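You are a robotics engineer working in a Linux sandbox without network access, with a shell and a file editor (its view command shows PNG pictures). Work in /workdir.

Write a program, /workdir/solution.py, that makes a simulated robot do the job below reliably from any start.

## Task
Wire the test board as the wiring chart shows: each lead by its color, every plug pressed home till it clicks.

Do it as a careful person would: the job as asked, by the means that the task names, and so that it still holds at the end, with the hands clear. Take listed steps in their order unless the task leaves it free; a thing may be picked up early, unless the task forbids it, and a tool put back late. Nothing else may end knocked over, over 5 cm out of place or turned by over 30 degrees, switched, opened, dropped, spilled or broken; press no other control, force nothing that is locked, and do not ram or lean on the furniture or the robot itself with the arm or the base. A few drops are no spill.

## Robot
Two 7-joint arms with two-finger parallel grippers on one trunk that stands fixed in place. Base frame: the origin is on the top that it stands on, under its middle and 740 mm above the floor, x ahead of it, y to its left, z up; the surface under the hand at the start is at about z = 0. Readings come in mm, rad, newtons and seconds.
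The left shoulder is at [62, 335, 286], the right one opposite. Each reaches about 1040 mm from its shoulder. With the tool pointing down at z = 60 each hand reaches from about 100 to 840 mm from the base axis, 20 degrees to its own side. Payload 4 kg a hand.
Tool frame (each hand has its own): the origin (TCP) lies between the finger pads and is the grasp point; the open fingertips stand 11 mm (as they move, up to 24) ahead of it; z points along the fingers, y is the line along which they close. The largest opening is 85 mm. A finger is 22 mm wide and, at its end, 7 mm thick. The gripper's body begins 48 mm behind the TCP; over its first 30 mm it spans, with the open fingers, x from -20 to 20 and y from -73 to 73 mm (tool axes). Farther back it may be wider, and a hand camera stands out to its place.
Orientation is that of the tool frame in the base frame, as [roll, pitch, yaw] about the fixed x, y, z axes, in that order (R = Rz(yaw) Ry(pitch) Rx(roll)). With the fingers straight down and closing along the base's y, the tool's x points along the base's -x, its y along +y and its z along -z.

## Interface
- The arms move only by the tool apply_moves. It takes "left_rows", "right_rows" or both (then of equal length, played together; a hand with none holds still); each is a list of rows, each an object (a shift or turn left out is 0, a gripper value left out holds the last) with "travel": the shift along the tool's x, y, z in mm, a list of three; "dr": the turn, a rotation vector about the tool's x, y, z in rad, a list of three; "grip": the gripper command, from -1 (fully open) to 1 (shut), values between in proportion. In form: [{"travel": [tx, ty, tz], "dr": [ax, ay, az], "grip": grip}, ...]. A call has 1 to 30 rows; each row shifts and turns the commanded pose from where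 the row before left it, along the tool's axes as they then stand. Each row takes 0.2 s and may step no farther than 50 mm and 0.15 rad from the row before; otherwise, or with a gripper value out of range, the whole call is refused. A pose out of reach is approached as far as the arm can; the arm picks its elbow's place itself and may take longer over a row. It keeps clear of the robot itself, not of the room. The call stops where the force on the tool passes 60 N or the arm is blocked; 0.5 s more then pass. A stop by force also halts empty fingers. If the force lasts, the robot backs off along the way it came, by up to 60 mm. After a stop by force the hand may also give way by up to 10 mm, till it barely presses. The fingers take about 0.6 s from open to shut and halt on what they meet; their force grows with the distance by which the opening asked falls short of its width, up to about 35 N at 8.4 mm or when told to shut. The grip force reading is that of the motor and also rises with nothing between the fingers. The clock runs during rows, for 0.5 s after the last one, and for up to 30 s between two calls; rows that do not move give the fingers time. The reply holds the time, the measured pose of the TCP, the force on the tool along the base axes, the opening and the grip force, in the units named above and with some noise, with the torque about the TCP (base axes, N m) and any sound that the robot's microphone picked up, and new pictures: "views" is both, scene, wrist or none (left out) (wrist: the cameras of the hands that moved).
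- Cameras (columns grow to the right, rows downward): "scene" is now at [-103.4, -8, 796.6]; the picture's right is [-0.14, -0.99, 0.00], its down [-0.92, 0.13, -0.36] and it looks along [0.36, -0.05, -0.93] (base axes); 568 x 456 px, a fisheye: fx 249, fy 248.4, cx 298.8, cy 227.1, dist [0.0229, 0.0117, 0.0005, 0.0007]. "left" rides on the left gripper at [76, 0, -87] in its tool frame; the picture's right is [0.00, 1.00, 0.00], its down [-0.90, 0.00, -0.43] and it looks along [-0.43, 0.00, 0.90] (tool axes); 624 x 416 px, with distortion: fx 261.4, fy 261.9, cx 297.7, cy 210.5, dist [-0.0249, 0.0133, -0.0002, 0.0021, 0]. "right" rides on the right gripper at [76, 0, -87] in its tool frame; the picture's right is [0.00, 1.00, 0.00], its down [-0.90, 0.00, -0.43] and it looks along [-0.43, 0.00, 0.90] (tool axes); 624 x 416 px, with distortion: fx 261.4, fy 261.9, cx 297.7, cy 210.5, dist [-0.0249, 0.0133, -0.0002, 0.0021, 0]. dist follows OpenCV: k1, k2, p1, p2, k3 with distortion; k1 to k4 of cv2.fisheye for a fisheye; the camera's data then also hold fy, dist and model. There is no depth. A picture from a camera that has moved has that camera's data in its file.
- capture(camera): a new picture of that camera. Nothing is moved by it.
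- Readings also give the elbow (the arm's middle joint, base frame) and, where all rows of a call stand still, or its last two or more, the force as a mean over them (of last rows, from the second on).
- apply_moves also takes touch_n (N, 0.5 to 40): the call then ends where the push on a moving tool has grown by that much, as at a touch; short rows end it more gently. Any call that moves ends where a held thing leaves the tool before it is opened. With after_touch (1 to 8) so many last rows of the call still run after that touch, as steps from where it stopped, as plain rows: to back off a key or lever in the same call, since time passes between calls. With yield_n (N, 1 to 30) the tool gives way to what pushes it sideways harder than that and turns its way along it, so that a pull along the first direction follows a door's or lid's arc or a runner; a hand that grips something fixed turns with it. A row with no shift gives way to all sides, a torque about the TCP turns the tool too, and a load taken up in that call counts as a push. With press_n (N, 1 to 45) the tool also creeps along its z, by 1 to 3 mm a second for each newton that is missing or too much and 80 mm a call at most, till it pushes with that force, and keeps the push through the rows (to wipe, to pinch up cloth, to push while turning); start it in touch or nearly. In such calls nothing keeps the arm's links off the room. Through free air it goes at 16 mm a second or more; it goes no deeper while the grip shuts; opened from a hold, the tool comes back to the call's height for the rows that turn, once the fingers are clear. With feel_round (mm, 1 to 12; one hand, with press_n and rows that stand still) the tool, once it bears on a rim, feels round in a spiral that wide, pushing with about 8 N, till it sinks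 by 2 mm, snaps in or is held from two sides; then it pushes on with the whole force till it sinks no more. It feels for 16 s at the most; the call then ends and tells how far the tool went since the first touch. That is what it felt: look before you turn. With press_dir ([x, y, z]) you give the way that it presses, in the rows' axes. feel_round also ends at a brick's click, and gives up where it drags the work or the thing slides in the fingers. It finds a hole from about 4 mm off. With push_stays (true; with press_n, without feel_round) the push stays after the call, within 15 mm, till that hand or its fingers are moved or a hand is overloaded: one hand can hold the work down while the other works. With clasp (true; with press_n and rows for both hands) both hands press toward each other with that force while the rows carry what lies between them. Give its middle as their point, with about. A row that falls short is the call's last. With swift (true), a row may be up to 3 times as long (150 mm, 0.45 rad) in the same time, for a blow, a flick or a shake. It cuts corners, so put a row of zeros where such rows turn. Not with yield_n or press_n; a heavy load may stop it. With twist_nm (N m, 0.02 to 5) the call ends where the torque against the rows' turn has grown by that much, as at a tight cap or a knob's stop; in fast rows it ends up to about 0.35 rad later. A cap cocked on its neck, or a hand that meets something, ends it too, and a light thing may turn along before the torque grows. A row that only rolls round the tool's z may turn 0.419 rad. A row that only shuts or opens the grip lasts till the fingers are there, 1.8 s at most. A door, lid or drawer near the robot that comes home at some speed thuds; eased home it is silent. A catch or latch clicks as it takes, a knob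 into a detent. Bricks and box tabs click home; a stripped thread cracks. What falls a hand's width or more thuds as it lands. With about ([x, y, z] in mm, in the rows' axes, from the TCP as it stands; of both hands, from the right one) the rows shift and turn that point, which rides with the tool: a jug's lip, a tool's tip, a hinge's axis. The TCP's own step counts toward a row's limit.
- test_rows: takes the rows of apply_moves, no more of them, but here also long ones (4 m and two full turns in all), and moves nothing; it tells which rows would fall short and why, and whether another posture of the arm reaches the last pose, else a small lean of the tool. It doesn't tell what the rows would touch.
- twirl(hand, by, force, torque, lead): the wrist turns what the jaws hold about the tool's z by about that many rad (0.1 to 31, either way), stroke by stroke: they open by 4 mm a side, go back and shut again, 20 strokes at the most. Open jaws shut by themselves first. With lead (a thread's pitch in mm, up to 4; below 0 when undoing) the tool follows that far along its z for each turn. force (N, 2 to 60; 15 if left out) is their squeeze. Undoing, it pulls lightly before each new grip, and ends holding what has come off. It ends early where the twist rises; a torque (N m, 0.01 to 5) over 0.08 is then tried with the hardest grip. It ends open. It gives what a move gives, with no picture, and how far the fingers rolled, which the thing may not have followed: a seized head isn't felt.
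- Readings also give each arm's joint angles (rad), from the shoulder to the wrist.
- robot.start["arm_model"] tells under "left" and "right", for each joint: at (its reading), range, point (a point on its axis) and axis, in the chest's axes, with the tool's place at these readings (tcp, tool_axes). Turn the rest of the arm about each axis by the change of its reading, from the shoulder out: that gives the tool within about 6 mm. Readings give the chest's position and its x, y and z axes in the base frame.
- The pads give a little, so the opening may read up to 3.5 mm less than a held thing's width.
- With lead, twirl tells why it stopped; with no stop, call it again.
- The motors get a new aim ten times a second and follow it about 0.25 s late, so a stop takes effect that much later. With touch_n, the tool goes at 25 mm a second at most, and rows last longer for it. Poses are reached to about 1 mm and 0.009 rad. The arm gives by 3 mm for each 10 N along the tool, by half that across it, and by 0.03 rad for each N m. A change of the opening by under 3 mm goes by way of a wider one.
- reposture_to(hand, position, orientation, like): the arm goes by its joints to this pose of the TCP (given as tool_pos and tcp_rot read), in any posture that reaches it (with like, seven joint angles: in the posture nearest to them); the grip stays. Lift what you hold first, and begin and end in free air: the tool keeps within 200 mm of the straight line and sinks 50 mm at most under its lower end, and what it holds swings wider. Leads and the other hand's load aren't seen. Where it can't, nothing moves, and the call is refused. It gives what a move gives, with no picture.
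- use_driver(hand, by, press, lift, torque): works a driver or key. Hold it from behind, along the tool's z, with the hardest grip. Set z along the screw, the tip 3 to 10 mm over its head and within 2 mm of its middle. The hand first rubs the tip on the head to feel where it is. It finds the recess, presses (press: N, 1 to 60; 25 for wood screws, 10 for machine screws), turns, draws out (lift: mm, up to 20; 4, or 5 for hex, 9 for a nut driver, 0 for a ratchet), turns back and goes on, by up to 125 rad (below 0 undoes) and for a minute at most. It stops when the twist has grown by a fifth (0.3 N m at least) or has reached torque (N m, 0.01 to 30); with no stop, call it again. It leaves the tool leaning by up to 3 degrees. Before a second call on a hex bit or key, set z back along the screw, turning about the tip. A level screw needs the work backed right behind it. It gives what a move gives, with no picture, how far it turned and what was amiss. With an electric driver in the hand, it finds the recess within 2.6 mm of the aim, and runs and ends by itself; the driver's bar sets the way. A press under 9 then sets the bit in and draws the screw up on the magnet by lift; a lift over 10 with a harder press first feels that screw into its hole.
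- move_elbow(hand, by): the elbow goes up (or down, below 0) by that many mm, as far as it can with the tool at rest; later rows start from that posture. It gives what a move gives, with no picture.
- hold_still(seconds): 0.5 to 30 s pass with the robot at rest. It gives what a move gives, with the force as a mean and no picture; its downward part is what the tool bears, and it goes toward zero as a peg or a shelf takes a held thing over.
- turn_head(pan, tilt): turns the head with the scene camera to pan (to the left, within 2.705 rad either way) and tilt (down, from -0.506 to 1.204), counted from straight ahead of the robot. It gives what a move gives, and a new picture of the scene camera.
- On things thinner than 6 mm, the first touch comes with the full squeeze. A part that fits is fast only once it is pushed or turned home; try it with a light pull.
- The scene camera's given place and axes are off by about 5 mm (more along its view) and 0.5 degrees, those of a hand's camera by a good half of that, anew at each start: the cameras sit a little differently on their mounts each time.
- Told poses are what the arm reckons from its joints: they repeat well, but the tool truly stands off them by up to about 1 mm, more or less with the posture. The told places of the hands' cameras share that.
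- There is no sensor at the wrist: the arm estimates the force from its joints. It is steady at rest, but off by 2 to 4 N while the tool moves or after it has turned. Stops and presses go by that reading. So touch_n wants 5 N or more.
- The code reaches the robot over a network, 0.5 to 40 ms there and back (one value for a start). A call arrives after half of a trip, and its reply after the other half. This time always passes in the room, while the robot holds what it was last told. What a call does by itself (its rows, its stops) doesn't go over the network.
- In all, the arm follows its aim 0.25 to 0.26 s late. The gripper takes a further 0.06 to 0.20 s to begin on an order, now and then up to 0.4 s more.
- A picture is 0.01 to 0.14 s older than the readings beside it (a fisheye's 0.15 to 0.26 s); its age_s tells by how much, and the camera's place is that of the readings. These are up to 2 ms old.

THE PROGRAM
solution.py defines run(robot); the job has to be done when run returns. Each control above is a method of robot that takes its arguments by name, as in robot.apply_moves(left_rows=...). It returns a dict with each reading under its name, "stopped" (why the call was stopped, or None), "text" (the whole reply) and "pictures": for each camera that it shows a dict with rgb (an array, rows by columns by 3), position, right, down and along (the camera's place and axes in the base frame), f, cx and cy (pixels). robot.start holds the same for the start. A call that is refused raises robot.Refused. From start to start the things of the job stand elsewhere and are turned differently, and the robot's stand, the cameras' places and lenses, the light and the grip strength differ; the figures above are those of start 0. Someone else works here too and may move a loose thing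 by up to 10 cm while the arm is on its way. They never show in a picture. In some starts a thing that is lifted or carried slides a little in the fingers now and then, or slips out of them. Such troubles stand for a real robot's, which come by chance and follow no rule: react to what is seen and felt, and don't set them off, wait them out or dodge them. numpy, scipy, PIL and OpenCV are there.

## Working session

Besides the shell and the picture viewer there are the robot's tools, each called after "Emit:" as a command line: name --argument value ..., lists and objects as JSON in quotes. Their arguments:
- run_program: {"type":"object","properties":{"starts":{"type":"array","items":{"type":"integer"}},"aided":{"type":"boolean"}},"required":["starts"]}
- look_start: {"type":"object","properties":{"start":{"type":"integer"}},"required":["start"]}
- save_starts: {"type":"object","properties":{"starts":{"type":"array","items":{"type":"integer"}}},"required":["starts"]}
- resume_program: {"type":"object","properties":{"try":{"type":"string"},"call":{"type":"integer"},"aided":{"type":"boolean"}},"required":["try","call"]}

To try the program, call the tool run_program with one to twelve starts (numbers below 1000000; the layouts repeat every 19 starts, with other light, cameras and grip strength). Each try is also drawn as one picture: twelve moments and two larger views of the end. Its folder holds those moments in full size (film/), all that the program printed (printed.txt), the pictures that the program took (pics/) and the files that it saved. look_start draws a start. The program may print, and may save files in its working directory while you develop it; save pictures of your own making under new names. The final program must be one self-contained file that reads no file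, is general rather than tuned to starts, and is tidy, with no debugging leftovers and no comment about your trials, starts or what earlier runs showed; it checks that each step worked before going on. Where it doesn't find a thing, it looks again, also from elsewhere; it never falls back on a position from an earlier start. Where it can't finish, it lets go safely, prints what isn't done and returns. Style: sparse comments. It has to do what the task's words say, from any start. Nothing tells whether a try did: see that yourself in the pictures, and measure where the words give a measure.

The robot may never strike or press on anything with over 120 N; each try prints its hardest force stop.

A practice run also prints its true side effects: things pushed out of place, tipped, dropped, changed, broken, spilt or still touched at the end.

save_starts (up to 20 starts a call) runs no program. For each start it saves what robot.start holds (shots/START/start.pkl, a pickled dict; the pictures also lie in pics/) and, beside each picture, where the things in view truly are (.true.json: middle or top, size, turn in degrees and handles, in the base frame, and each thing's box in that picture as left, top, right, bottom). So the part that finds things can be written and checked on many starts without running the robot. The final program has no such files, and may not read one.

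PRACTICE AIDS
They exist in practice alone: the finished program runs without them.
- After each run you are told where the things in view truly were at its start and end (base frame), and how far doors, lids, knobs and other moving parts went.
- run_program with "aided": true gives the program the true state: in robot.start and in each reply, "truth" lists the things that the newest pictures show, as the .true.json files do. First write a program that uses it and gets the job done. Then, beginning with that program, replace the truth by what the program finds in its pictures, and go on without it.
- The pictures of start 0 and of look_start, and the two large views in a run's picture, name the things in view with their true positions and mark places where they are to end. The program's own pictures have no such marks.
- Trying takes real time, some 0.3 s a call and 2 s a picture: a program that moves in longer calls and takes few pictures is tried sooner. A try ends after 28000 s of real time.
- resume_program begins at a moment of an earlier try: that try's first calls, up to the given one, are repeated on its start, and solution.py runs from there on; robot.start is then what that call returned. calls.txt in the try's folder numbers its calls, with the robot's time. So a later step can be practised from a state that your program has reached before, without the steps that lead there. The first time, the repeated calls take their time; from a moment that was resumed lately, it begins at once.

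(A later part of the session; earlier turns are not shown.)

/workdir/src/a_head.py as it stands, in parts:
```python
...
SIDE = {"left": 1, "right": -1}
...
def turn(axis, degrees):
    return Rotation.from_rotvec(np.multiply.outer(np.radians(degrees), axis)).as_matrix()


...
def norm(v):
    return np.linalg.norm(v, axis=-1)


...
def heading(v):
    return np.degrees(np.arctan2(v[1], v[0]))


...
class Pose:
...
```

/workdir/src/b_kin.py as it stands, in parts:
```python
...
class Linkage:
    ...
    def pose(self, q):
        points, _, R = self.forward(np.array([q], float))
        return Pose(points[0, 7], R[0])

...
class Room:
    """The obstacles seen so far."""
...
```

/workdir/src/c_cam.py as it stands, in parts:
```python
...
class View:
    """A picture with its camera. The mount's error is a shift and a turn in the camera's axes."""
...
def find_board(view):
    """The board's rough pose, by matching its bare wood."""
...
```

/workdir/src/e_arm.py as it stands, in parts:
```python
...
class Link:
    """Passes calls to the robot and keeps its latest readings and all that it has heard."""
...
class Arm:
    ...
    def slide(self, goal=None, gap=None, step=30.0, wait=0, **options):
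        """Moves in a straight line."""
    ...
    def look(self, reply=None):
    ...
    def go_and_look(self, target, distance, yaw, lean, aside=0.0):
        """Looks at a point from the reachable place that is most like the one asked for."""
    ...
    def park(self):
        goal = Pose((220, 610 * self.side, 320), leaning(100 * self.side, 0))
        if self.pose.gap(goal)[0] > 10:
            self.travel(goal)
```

View /workdir/v/sc0.png

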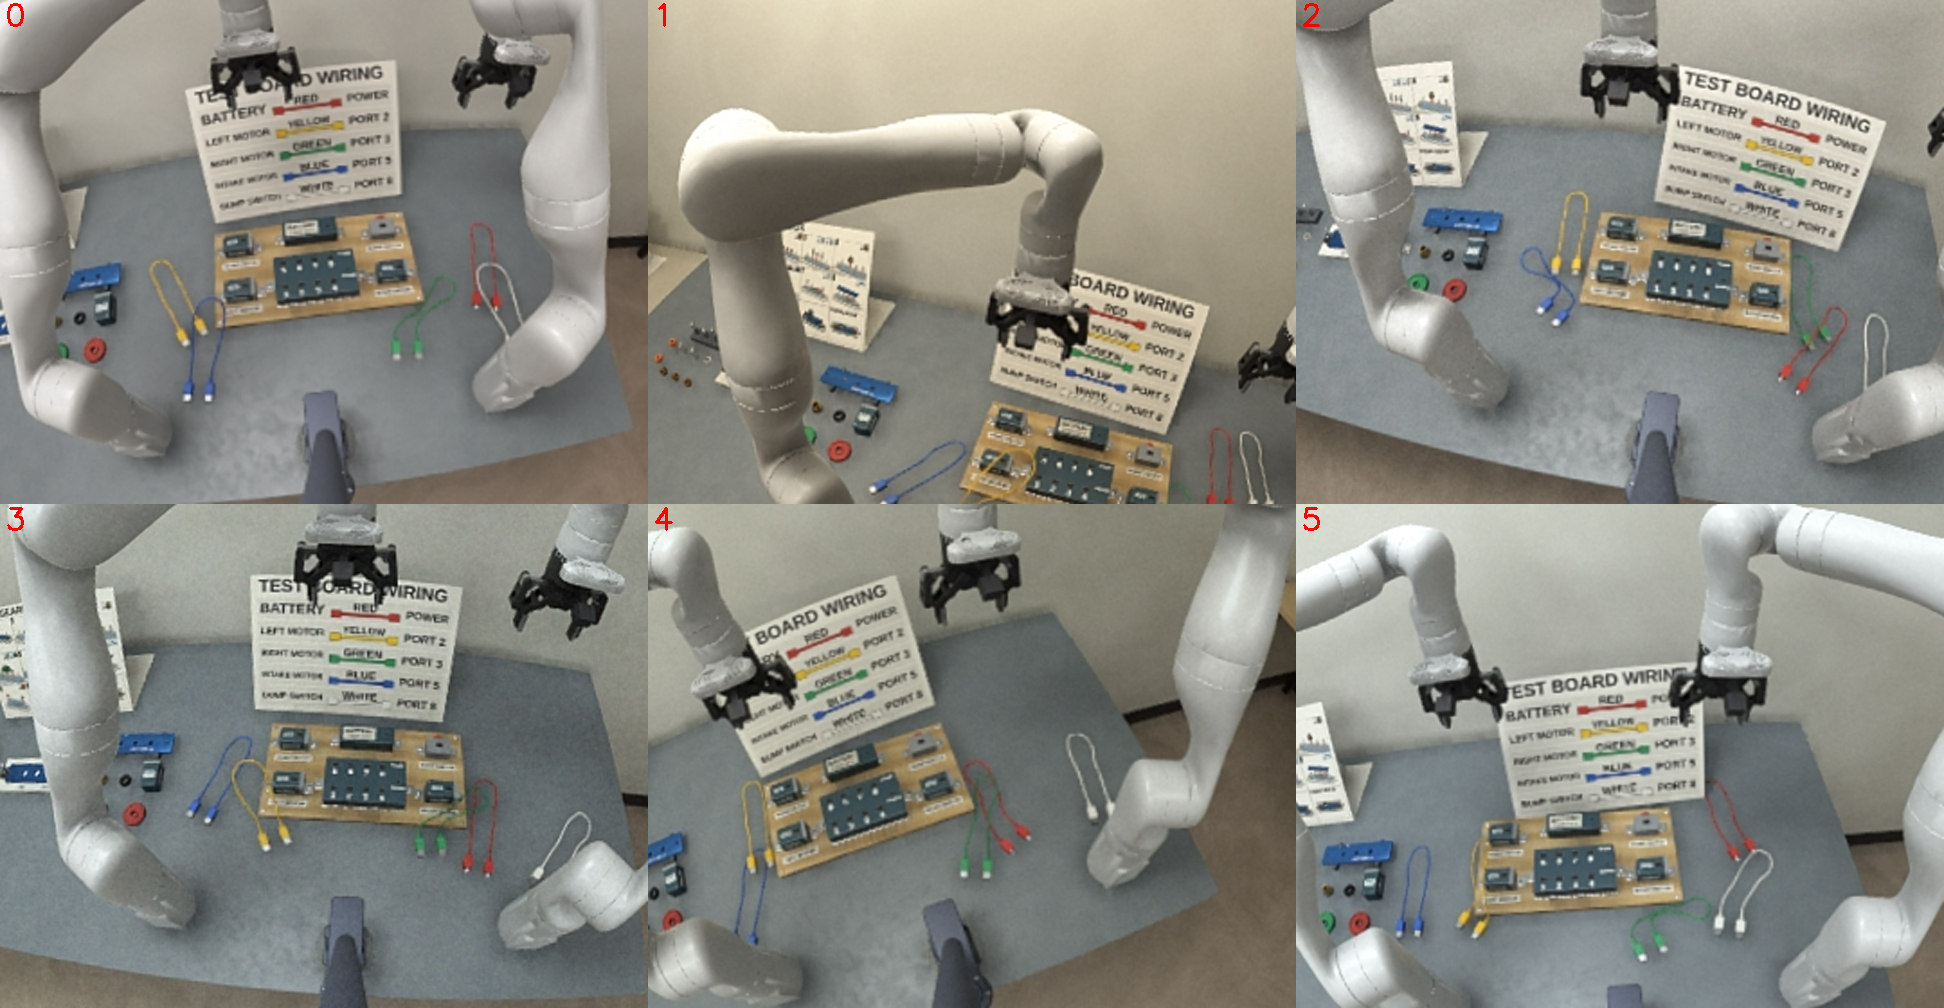

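```bash
cd /workdir && cat > collect.py <<'E'

import pickle,time
def run(robot):
    link,room=Link(robot),Room()
    arms={h:Arm(link,room,h) for h in SIDE}
    arms['left'].other,arms['right'].other=arms['right'],arms['left']
    log=[]; tag=['']
    oc=link.call
    plugs={}
    def note(r):
        for t in r.get('truth',[]):
            if 'plug' in t['name'] and not any(k[0]==t['name'] and norm(np.array(k[1])-t['centre'])<8 for k in plugs): plugs[(t['name'],tuple(t['centre']))]=t
    def call(c,**a):
        r=oc(c,**a)
        if r.get('pictures'):
            r=dict(r); r['tag']=tag[0]; log.append(r); note(r)
        if r['stopped'] or 'leant' in r['text'] or 'out of reach' in r['text']: print(c,r['text'][-400:])
        return r
    link.call=call
    for arm in arms.values():
        p=arm.pose.p
        arm.slide(Pose((min(p[0],400),p[1],max(p[2],345)),arm.pose.R),gap=30)
        arm.park()
    tag[0]='scene'
    v=View(link.call('turn_head',pan=0.0,tilt=1.0)['pictures']['scene'])
    room.board=find_board(v); print(room.board.p,heading(room.board.R[:,0]),link.readings['clock'])
    t=[t for t in robot.start['truth']+log[-1]['truth'] if t['name']=='wiring chart'][0]
    room.chart=Pose(t['centre'][:2]+[0],turn(Z,t['yaw']+90)); room.wall=room.board.p[0]+365
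    print(t)
    for arm in arms.values():
        s=arm.side; B=room.board
        tag[0]='park'; arm.look()
        L=[('side',(250,390*s,0),400,40*s,10),('side',B((30,330*s,0)),400,20*s,0),('board',B((-20,50*s,30)),300,10*s,10),('board',B((-20,30*s,30)),230,0,-12),('board',B((-20,30*s,30)),220,90*s,20),('board',B((-30,30*s,30)),230,170*s,10)]
        if s>0: L.append(('chart',room.chart((-55,0,115)),280,180,30))
        def do(L):
            for a in L:
                t=time.process_time(); tag[0]=a[0]
                try: arm.go_and_look(*a[1:])
                except Trouble as e: print(e)
                print(a[0],arm.hand,arm.pose.p,arm.q,link.readings['clock'],round(time.process_time()-t,1))
        do(L)
        for col in (['blue','yellow'] if s>0 else ['green','red','white']):
            ps=[t for k,t in plugs.items() if col in k[0]]
            if ps:
                t=ps[-1]
                do([(col,t['centre'],190,t['yaw']+90,40),(col,t['centre'],190,t['yaw']+90,-5)])
        arm.park()
    pickle.dump((dict(robot.start),log),open('log.pkl','wb'))
    print(' '*2000)
E
cat src/a_head.py src/b_kin.py src/c_cam.py src/e_arm.py collect.py > solution.py
```

```text
(no output)
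```

Emit:
run_program --starts '[1,2,6,10]' --aided true

```text
start 1: the program ran to its end; ended at 162 s after 78 calls; force stops 0; side effects: none; picture: runs/010_start1/film.png
truly, at the start (base frame, mm): red lead middle [469.0, -347.0, 3.0]; red plug middle [357.0, -324.0, 7.0], turned -91.0 degrees; red plug middle [357.0, -366.0, 7.0], turned -91.0 degrees; yellow lead middle [281.0, 112.0, 36.0]; yellow plug middle [189.0, 182.0, 7.0], turned -116.0 degrees; yellow plug middle [205.0, 154.0, 7.0], turned -121.0 degrees; green lead middle [303.0, -240.0, 3.0]; green plug middle [192.0, -217.0, 7.0], turned -60.0 degrees; green plug middle [213.0, -253.0, 7.0], turned -60.0 degrees; blue lead middle [280.0, 256.0, 3.0]; blue plug middle [198.0, 337.0, 7.0], turned -124.0 degrees; blue plug middle [175.0, 302.0, 7.0], turned -124.0 degrees; white lead middle [479.0, -429.0, 3.0]; white plug middle [364.0, -424.0, 7.0], turned -82.0 degrees; white plug middle [370.0, -466.0, 7.0], turned -82.0 degrees; wiring chart middle [608.0, -5.0, 133.0], turned -94.0 degrees
truly, at the end (base frame, mm): red lead middle [469.0, -347.0, 3.0]; yellow lead middle [281.0, 112.0, 36.0]; yellow plug middle [189.0, 182.0, 7.0], turned -116.0 degrees; yellow plug middle [205.0, 154.0, 7.0], turned -121.0 degrees; green lead middle [303.0, -240.0, 3.0]; green plug middle [192.0, -217.0, 7.0], turned -60.0 degrees; green plug middle [213.0, -253.0, 7.0], turned -60.0 degrees; blue lead middle [280.0, 256.0, 3.0]; blue plug middle [198.0, 337.0, 7.0], turned -124.0 degrees; blue plug middle [175.0, 302.0, 7.0], turned -124.0 degrees; white lead middle [479.0, -429.0, 3.0]; white plug middle [364.0, -424.0, 7.0], turned -82.0 degrees; white plug middle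 [370.0, -466.0, 7.0], turned -82.0 degrees; green gear middle [240.0, 550.0, 6.0], turned 46.0 degrees; brass pinion middle [320.0, 560.0, 12.0], turned 29.0 degrees; black pinion middle [320.0, 500.0, 6.0], turned 80.0 degrees
.374 -2.779] 134.3 0.1
green right [ 254.2 -229.1  101. ] [ 0.833  0.293  0.429  2.409 -0.188  0.6   -2.869] 137.9 0.0
red right [ 434.8 -366.7   77.3] [ 0.248  0.857  0.553  1.587 -0.318  1.3   -2.749] 142.2 0.0
red right [ 384.5 -365.8  108.9] [ 0.197  0.333  0.401  2.276 -0.309  0.489 -2.712] 146.7 0.0
white right [ 447.2 -454.7   77.7] [-0.07   0.843  0.218  1.496  0.019  1.272 -2.759] 151.1 0.0
white right [ 397.  -462.1  108.5] [-0.407  0.391  0.012  2.142 -0.098  0.541 -2.505] 155.3 0.0

start 2: the program ran to its end; ended at 156 s after 72 calls; force stops 0; side effects: none; picture: runs/010_start2/film.png
truly, at the start (base frame, mm): red lead middle [254.0, -300.0, 7.0]; red plug middle [172.0, -223.0, 7.0], turned -121.0 degrees; red plug middle [150.0, -259.0, 7.0], turned -121.0 degrees; yellow lead middle [441.0, 242.0, 3.0]; yellow plug middle [326.0, 251.0, 7.0], turned -84.0 degrees; yellow plug middle [330.0, 209.0, 7.0], turned -84.0 degrees; green lead middle [359.0, -252.0, 3.0]; green plug middle [242.0, -265.0, 7.0], turned -55.0 degrees; green plug middle [266.0, -299.0, 7.0], turned -55.0 degrees; blue lead middle [305.0, 267.0, 3.0]; blue plug middle [235.0, 250.0, 7.0], turned -119.0 degrees; blue plug middle [214.0, 213.0, 7.0], turned -119.0 degrees; white lead middle [248.0, -419.0, 3.0]; wiring chart middle [591.0, -142.0, 133.0], turned -98.0 degrees
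truly, at the end (base frame, mm): red lead middle [254.0, -300.0, 7.0]; red plug middle [172.0, -223.0, 7.0], turned -121.0 degrees; red plug middle [150.0, -259.0, 7.0], turned -121.0 degrees; yellow lead middle [441.0, 242.0, 3.0]; yellow plug middle [326.0, 251.0, 7.0], turned -84.0 degrees; yellow plug middle [330.0, 209.0, 7.0], turned -84.0 degrees; green lead middle [359.0, -252.0, 3.0]; green plug middle [242.0, -265.0, 7.0], turned -55.0 degrees; green plug middle [266.0, -299.0, 7.0], turned -55.0 degrees; blue lead middle [305.0, 267.0, 3.0]; blue plug middle [235.0, 250.0, 7.0], turned -119.0 degrees; blue plug middle [214.0, 213.0, 7.0], turned -119.0 degrees; white lead middle [248.0, -419.0, 3.0]; white plug middle [133.0, -431.0, 7.0], turned -94.0 degrees; green gear middle [240.0, 550.0, 6.0], turned 46.0 degrees; brass pinion middle [320.0, 560.0, 12.0], turned 29.0 degrees
.372 -2.786] 123.8 0.1
green right [ 304.2 -271.7  101.5] [ 0.595  0.337  0.394  2.323 -0.136  0.625 -2.627] 127.4 0.0
red right [ 217.5 -297.9   78.4] [ 0.377  0.583  0.721  2.393 -0.597  0.909 -2.815] 130.2 0.0
red right [ 206.9 -291.3   89.3] [-0.894  0.686 -1.187  2.473  0.602  0.73   1.801] 146.4 0.1
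white right [ 214.8 -394.4   78.3] [-0.934  0.801 -1.     2.278  0.679  1.063  2.456] 149.7 0.0
white right [ 202.3 -393.5   89.8] [-1.037  0.607 -1.025  2.419  0.658  0.871  2.532] 151.7 0.1

start 6: the program ran to its end; ended at 190 s after 79 calls; force stops 0; side effects: none; picture: runs/010_start6/film.png
truly, at the start (base frame, mm): red lead middle [349.0, -417.0, 3.0]; red plug middle [238.0, -395.0, 7.0], turned -91.0 degrees; red plug middle [237.0, -437.0, 7.0], turned -91.0 degrees; yellow lead middle [339.0, 167.0, 3.0]; yellow plug middle [230.0, 198.0, 7.0], turned -98.0 degrees; yellow plug middle [224.0, 157.0, 7.0], turned -98.0 degrees; green lead middle [148.0, -285.0, 3.0]; green plug middle [125.0, -171.0, 7.0], turned -128.0 degrees; green plug middle [99.0, -204.0, 7.0], turned -128.0 degrees; blue lead middle [155.0, 201.0, 3.0]; blue plug middle [57.0, 201.0, 7.0], turned -105.0 degrees; blue plug middle [46.0, 161.0, 7.0], turned -105.0 degrees; white lead middle [189.0, -462.0, 3.0]; wiring chart middle [517.0, -125.0, 133.0], turned -90.0 degrees
truly, at the end (base frame, mm): red lead middle [349.0, -417.0, 3.0]; red plug middle [238.0, -395.0, 7.0], turned -91.0 degrees; red plug middle [237.0, -437.0, 7.0], turned -91.0 degrees; yellow lead middle [339.0, 167.0, 3.0]; yellow plug middle [230.0, 198.0, 7.0], turned -98.0 degrees; yellow plug middle [224.0, 157.0, 7.0], turned -98.0 degrees; green lead middle [148.0, -285.0, 3.0]; green plug middle [125.0, -171.0, 7.0], turned -128.0 degrees; green plug middle [99.0, -204.0, 7.0], turned -128.0 degrees; blue lead middle [155.0, 201.0, 3.0]; blue plug middle [57.0, 201.0, 7.0], turned -105.0 degrees; blue plug middle [46.0, 161.0, 7.0], turned -105.0 degrees; white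 lead middle [189.0, -462.0, 3.0]; white plug middle [72.0, -460.0, 7.0], turned -58.0 degrees; white plug middle [94.0, -495.0, 7.0], turned -58.0 degrees; brass pinion middle [220.0, 510.0, 12.0], turned 29.0 degrees
.077 -2.824] 144.4 0.1
green right [  93.9 -190.6  147.7] [ 0.506  0.422 -1.375  2.416  0.525  1.028 -0.248] 153.9 0.1
red right [ 315.4 -437.5   77.8] [ 0.045  0.681  0.457  1.967 -0.131  1.019 -2.676] 166.1 0.1
red right [ 284.7 -436.8  101. ] [-0.056  0.333  0.417  2.335 -0.14   0.614 -2.581] 168.7 0.0
white right [ 186.3 -435.5   95.1] [ 0.202  0.579  0.276  2.361  0.33   0.827 -2.81 ] 171.4 0.0
white right [  95.7 -490.   112.1] [-1.262  0.258  0.445  2.471 -0.349  0.74  -0.141] 181.3 0.1

start 10: the program ran to its end; ended at 151 s after 78 calls; force stops 0; side effects: none; picture: runs/010_start10/film.png
truly, at the start (base frame, mm): red lead middle [449.0, -257.0, 3.0]; red plug middle [336.0, -253.0, 7.0], turned -81.0 degrees; red plug middle [342.0, -294.0, 7.0], turned -81.0 degrees; yellow lead middle [263.0, 305.0, 3.0]; yellow plug middle [163.0, 339.0, 7.0], turned -116.0 degrees; yellow plug middle [145.0, 301.0, 7.0], turned -116.0 degrees; green lead middle [463.0, -141.0, 3.0]; green plug middle [345.0, -145.0, 7.0], turned -60.0 degrees; green plug middle [366.0, -182.0, 7.0], turned -60.0 degrees; blue lead middle [427.0, 482.0, 3.0]; blue plug middle [315.0, 459.0, 7.0], turned -68.0 degrees; blue plug middle [331.0, 420.0, 7.0], turned -68.0 degrees; white lead middle [247.0, -256.0, 3.0]; white plug middle [137.0, -217.0, 7.0], turned -89.0 degrees; white plug middle [138.0, -259.0, 7.0], turned -89.0 degrees; wiring chart middle [587.0, 156.0, 133.0], turned -94.0 degrees
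truly, at the end (base frame, mm): red lead middle [449.0, -257.0, 3.0]; red plug middle [342.0, -294.0, 7.0], turned -81.0 degrees; yellow lead middle [263.0, 305.0, 3.0]; yellow plug middle [163.0, 339.0, 7.0], turned -116.0 degrees; yellow plug middle [145.0, 301.0, 7.0], turned -116.0 degrees; green lead middle [463.0, -141.0, 3.0]; green plug middle [345.0, -145.0, 7.0], turned -60.0 degrees; green plug middle [366.0, -182.0, 7.0], turned -60.0 degrees; blue lead middle [427.0, 482.0, 3.0]; blue plug middle [315.0, 459.0, 7.0], turned -68.0 degrees; blue plug middle [331.0, 420.0, 7.0], turned -68.0 degrees; white lead middle [247.0, -256.0, 3.0]; white plug middle [137.0, -217.0, 7.0], turned -89.0 degrees; white plug middle [138.0, -259.0, 7.0], turned -89.0 degrees; red gear middle [240.0, 555.0, 6.0], turned 97.0 degrees; lift motor middle [325.0, 530.0, 17.0], turned -86.0 degrees
.496 -2.848] 127.2 0.1
green right [ 390.  -169.2  109. ] [ 0.726  0.401  0.361  2.149 -0.283  0.55  -2.78 ] 132.2 0.0
red right [ 419.3 -282.4   77.7] [ 0.461  0.831  0.536  1.639 -0.319  1.274 -2.786] 135.8 0.0
red right [ 369.  -291.   108.6] [ 0.454  0.311  0.419  2.32  -0.304  0.469 -2.78 ] 140.2 0.0
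white right [ 216.1 -258.4   77.2] [ 0.616  0.562  0.511  2.313 -0.407  0.874 -2.88 ] 144.3 0.1
white right [ 204.2 -259.1   88.8] [ 0.777  0.414  0.639  2.454 -0.428  0.737 -2.889] 146.2 0.1
```

```bash
cd /workdir; ls runs; cat runs/010*/printed.txt | cut -c1-400 | grep -v '^ *$'
```

```text
002_start0
003_start0
004_start0
005_start0
006_start0
007_start0
008_start0
009_start10
009_start6
010_start1
010_start10
010_start2
010_start6
[364. -12.   0.] 0.0 13.5
{'name': 'wiring chart', 'centre': [608.0, -5.0, 133.0], 'size': [420.0, 193.0, 265.0], 'yaw': -94.0, 'tilt': 0, 'foot_top_z': [0.0, 265.0]}
side left [283.1 417.3 301.4] [-1.829  0.18  -1.552  1.883  0.106  1.419  2.683] 26.5 0.0
side left [384.9 314.  304.3] [-1.047  0.244 -1.316  1.784  0.244  1.302  2.463] 30.0 0.0
board left [390.5  45.6 231.9] [ 0.08   0.62  -0.908  1.513  0.335  1.316  1.957] 34.9 0.0
board left [341.2  17.6 171.2] [ 0.356  0.49  -0.841  1.918  0.71   0.918  1.569] 37.5 0.0
board left [344.6  89.1 140.7] [ 0.117  0.347 -0.4    2.19  -0.379  0.492  1.412] 42.1 0.0
board left [284.5  27.6 161.7] [ 1.051  0.284  0.019  2.075  0.201  0.679 -1.004] 51.2 0.0
chart left [445.8  -0.5 269.5] [ 0.956  0.304  0.     1.763  0.581  0.84  -1.302] 53.7 0.0
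blue left [238.9 257.6  78.4] [ 0.838  0.586  0.496  2.227 -0.195  0.878 -2.731] 59.3 0.0
blue left [229.5 265.   89.1] [ 0.712  0.407  0.342  2.37  -0.091  0.712 -2.848] 61.2 0.1
yellow left [298.4  97.4  95.8] [ 1.066  0.93   0.663  1.567 -0.438  1.548 -2.845] 65.8 0.1
yellow left [228.  140.2 108.8] [-0.049  0.503 -1.227  2.44   0.932  0.667  1.772] 82.6 0.1
side right [ 284.2 -417.6  301. ] [-1.815  0.178 -1.539  1.881  0.106  1.417  2.677] 102.7 0.0
side right [ 385.6 -338.7  304. ] [-1.162  0.316 -1.433  1.784  0.319  1.323  2.445] 105.8 0.0
board right [391.5 -69.9 231.5] [ 0.003  0.6   -0.935  1.56   0.333  1.306  1.993] 111.0 0.0
board right [341.7 -41.6 170.7] [ 0.271  0.468 -0.892  1.977  0.728  0.897  1.573] 113.7 0.0
board right [ 345.  -114.1  140.8] [ 0.019  0.335 -0.428  2.215 -0.382  0.506  1.478] 118.4 0.0
board right [283.7 -52.  161.4] [ 0.663  0.278 -0.407  2.121  0.38   0.691 -1.159] 127.5 0.0
green right [ 307.6 -197.5   95.2] [ 0.85   0.831  0.55   1.751 -0.264  1.374 -2.779] 134.3 0.1
green right [ 254.2 -229.1  101. ] [ 0.833  0.293  0.429  2.409 -0.188  0.6   -2.869] 137.9 0.0
red right [ 434.8 -366.7   77.3] [ 0.248  0.857  0.553  1.587 -0.318  1.3   -2.749] 142.2 0.0
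red right [ 384.5 -365.8  108.9] [ 0.197  0.333  0.401  2.276 -0.309  0.489 -2.712] 146.7 0.0
white right [ 447.2 -454.7   77.7] [-0.07   0.843  0.218  1.496  0.019  1.272 -2.759] 151.1 0.0
white right [ 397.  -462.1  108.5] [-0.407  0.391  0.012  2.142 -0.098  0.541 -2.505] 155.3 0.0
[360.  80.   0.] 0.0 17.6
{'name': 'wiring chart', 'centre': [587.0, 156.0, 133.0], 'size': [420.0, 193.0, 265.0], 'yaw': -94.0, 'tilt': 0, 'foot_top_z': [0.0, 265.0]}
side left [282.6 418.4 301.9] [-1.848  0.176 -1.566  1.883  0.106  1.419  2.688] 30.7 0.0
side left [380.  407.2 304.8] [-1.335  0.323 -1.405  1.768  0.328  1.335  2.648] 33.5 0.0
board left [386.5 138.5 231.8] [-0.223  0.548 -1.03   1.682  0.34   1.285  2.093] 38.4 0.0
board left [337.2 110.2 170.7] [-0.037  0.396 -1.07   2.138  0.744  0.826  1.641] 41.2 0.0
board left [339.6 180.8 141.8] [-0.476  0.367 -0.782  2.267 -0.164  0.527  1.45 ] 45.3 0.0
board left [281.3 118.3 162. ] [ 0.316  0.178 -0.628  2.274  0.391  0.625 -1.059] 54.1 0.0
chart left [424.7 159.3 269.3] [-0.497  0.117 -1.251  2.1    0.719  0.723 -1.213] 58.2 0.0
blue left [402.7 449.   78.8] [-0.023  0.833  0.546  1.635 -0.351  1.29  -2.82 ] 65.2 0.0
blue left [355.3 430.4 109.8] [ 0.223  0.344  0.693  2.32  -0.461  0.513 -2.693] 69.6 0.0
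yellow left [214.9 267.2  78.4] [ 0.784  0.559  0.494  2.304 -0.237  0.841 -2.775] 73.6 0.0
yellow left [217.8 265.8  74.9] [ 0.775  0.611  0.485  2.257 -0.239  0.892 -2.775] 75.3 0.1
side right [ 282.9 -418.3  301.3] [-1.82   0.178 -1.541  1.883  0.108  1.419  2.683] 92.7 0.1
side right [ 381.2 -247.7  304. ] [-0.838  0.314 -1.382  1.768  0.318  1.323  2.176] 97.4 0.0
board right [386.9  21.  231.3] [ 0.283  0.677 -0.819  1.37   0.323  1.353  1.892] 102.4 0.1
board right [338.2  48.8 170.6] [ 0.572  0.569 -0.724  1.745  0.689  0.988  1.541] 104.9 0.0
board right [339.  -21.5 140.4] [ 0.36   0.393 -0.34   2.103 -0.326  0.468  1.182] 109.3 0.1
board right [279.4  41.3 161.5] [ 1.14   0.398  0.007  1.892  0.199  0.763 -1.093] 117.4 0.0
green right [ 443.8 -175.7   77.8] [ 0.726  0.979  0.798  1.457 -0.609  1.496 -2.848] 127.2 0.1
green right [ 390.  -169.2  109. ] [ 0.726  0.401  0.361  2.149 -0.283  0.55  -2.78 ] 132.2 0.0
red right [ 419.3 -282.4   77.7] [ 0.461  0.831  0.536  1.639 -0.319  1.274 -2.786] 135.8 0.0
red right [ 369.  -291.   108.6] [ 0.454  0.311  0.419  2.32  -0.304  0.469 -2.78 ] 140.2 0.0
white right [ 216.1 -258.4   77.2] [ 0.616  0.562  0.511  2.313 -0.407  0.874 -2.88 ] 144.3 0.1
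white right [ 204.2 -259.1   88.8] [ 0.777  0.414  0.639  2.454 -0.428  0.737 -2.889] 146.2 0.1
[364. -28.   0.] 0.0 13.7
{'name': 'wiring chart', 'centre': [591.0, -142.0, 133.0], 'size': [420.0, 193.0, 265.0], 'yaw': -98.0, 'tilt': 0, 'foot_top_z': [0.0, 265.0]}
side left [283.9 418.  300.7] [-1.817  0.182 -1.539  1.883  0.108  1.417  2.679] 26.4 0.0
side left [385.6 298.7 304. ] [-1.023  0.316 -1.415  1.778  0.319  1.326  2.325] 29.9 0.0
board left [391.5  29.9 231.1] [ 0.133  0.632 -0.88   1.48   0.332  1.321  1.939] 35.0 0.0
board left [342.5   1.4 170.8] [ 0.414  0.51  -0.805  1.876  0.707  0.932  1.564] 37.5 0.0
board left [344.6  74.  140.1] [ 0.18   0.36  -0.384  2.166 -0.358  0.489  1.344] 42.1 0.0
board left [283.6  11.6 160.6] [ 1.08   0.311  0.021  2.04   0.206  0.688 -1.035] 51.2 0.0
chart left [ 428.9 -133.9  268.4] [ 1.145  0.539  0.017  1.389  0.539  1.04  -1.363] 54.2 0.0
blue left [309.7 159.   94.9] [ 0.963  0.894  0.672  1.676 -0.382  1.466 -2.754] 59.6 0.0
blue left [255.5 189.2 101. ] [ 1.168  0.363  0.716  2.358 -0.384  0.661 -2.784] 64.1 0.0
yellow left [407.8 216.2  77.9] [ 0.696  0.92   0.852  1.665 -0.649  1.414 -2.84 ] 68.5 0.0
yellow left [357.5 211.6 108.7] [ 1.244  0.501  1.122  2.3   -0.74   0.656 -2.831] 72.9 0.0
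side right [ 283.5 -416.9  301.4] [ 0.972  0.473  1.97   1.939 -0.367  1.574 -2.733] 82.2 0.0
side right [ 384.6 -353.4  304.1] [ 1.154  0.529  1.848  1.834 -0.508  1.48  -2.705] 84.2 0.0
board right [390.8 -84.9 231.3] [ 0.192  0.466 -0.531  1.593  0.105  1.257  2.238] 100.5 0.1
board right [340.8 -57.4 170.8] [ 0.356  0.377 -0.698  2.019  0.593  0.806  1.717] 103.4 0.0
board right [ 345.  -129.1  140.9] [-0.014  0.321 -0.407  2.232 -0.415  0.52   1.557] 107.7 0.0
board right [284.9 -67.9 161.9] [ 0.583  0.257 -0.461  2.155  0.393  0.682 -1.147] 117.0 0.0
green right [ 354.4 -235.4   96.3] [ 0.66   0.829  0.379  1.66  -0.079  1.372 -2.786] 123.8 0.1
green right [ 304.2 -271.7  101.5] [ 0.595  0.337  0.394  2.323 -0.136  0.625 -2.627] 127.4 0.0
red right [ 217.5 -297.9   78.4] [ 0.377  0.583  0.721  2.393 -0.597  0.909 -2.815] 130.2 0.0
red right [ 206.9 -291.3   89.3] [-0.894  0.686 -1.187  2.473  0.602  0.73   1.801] 146.4 0.1
white right [ 214.8 -394.4   78.3] [-0.934  0.801 -1.     2.278  0.679  1.063  2.456] 149.7 0.0
white right [ 202.3 -393.5   89.8] [-1.037  0.607 -1.025  2.419  0.658  0.871  2.532] 151.7 0.1
[268. -76.   0.] 1.0 14.6
{'name': 'wiring chart', 'centre': [517.0, -125.0, 133.0], 'size': [420.0, 193.0, 265.0], 'yaw': -90.0, 'tilt': 0, 'foot_top_z': [0.0, 265.0]}
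side left [283.5 417.5 301.7] [-1.84   0.18  -1.555  1.883  0.103  1.417  2.686] 27.6 0.0
side left [283.3 250.3 305. ] [-1.728  0.23  -2.225  1.984  0.187  1.304  2.234] 30.7 0.0
board left [294.6 -18.8 231.6] [ 0.258  0.579 -0.963  1.606  0.312  1.239  1.707] 38.5 0.0
board left [245.  -46.8 171.2] [ 0.689  0.51  -0.805  1.873  0.693  0.988  1.3  ] 41.1 0.0
board left [248.5  24.9 141.2] [ 0.447  0.276 -0.429  2.304 -0.354  0.34   1.047] 45.6 0.0
board left [187.9 -36.3 162.1] [ 1.375  0.332  0.019  1.998  0.23   0.757 -1.349] 54.6 0.0
chart left [ 354.2 -123.8  269.9] [ 1.271  0.461  0.     1.517  0.574  1.073 -1.527] 57.2 0.0
blue left [121.  139.6  78.5] [ 1.48   0.658  0.883  2.337 -0.757  1.047 -2.847] 63.2 0.0
blue left [ 81.8 129.9 101.8] [ 0.412  0.613 -1.306  2.447  0.761  0.749  1.527] 79.3 0.1
yellow left [298.8 178.8  78.6] [-0.255  0.794 -0.798  2.009  0.258  0.916  2.178] 83.9 0.1
yellow left [250.4 152.6 109.4] [ 0.133  0.337 -0.824  2.412  0.637  0.524  1.799] 86.5 0.0
side right [ 284.4 -417.1  300.8] [ 0.969  0.473  1.962  1.937 -0.367  1.573 -2.738] 98.9 0.0
side right [ 295.3 -400.8  303.9] [ 1.391  0.435  2.231  2.018 -0.346  1.412 -2.546] 101.4 0.0
board right [ 296.6 -133.2  231.5] [ 1.618  0.771  1.789  1.963 -0.721  1.606 -2.939] 104.0 0.0
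board right [ 246.7 -104.7  170.5] [1.108 0.103 0.045 2.292 0.29  0.668 1.852] 119.8 0.1
board right [ 280.2 -171.   140.2] [ 0.545  0.246  0.375  2.33  -0.623  0.784  2.327] 124.0 0.0
board right [ 189.  -116.8  161. ] [ 0.152  0.145 -1.138  2.377  0.468  0.681 -1.466] 137.1 0.1
green right [ 186.  -270.8   95.3] [ 0.278  0.651  0.688  2.389 -0.611  1.077 -2.824] 144.4 0.1
green right [  93.9 -190.6  147.7] [ 0.506  0.422 -1.375  2.416  0.525  1.028 -0.248] 153.9 0.1
red right [ 315.4 -437.5   77.8] [ 0.045  0.681  0.457  1.967 -0.131  1.019 -2.676] 166.1 0.1
red right [ 284.7 -436.8  101. ] [-0.056  0.333  0.417  2.335 -0.14   0.614 -2.581] 168.7 0.0
white right [ 186.3 -435.5   95.1] [ 0.202  0.579  0.276  2.361  0.33   0.827 -2.81 ] 171.4 0.0
white right [  95.7 -490.   112.1] [-1.262  0.258  0.445  2.471 -0.349  0.74  -0.141] 181.3 0.1
```

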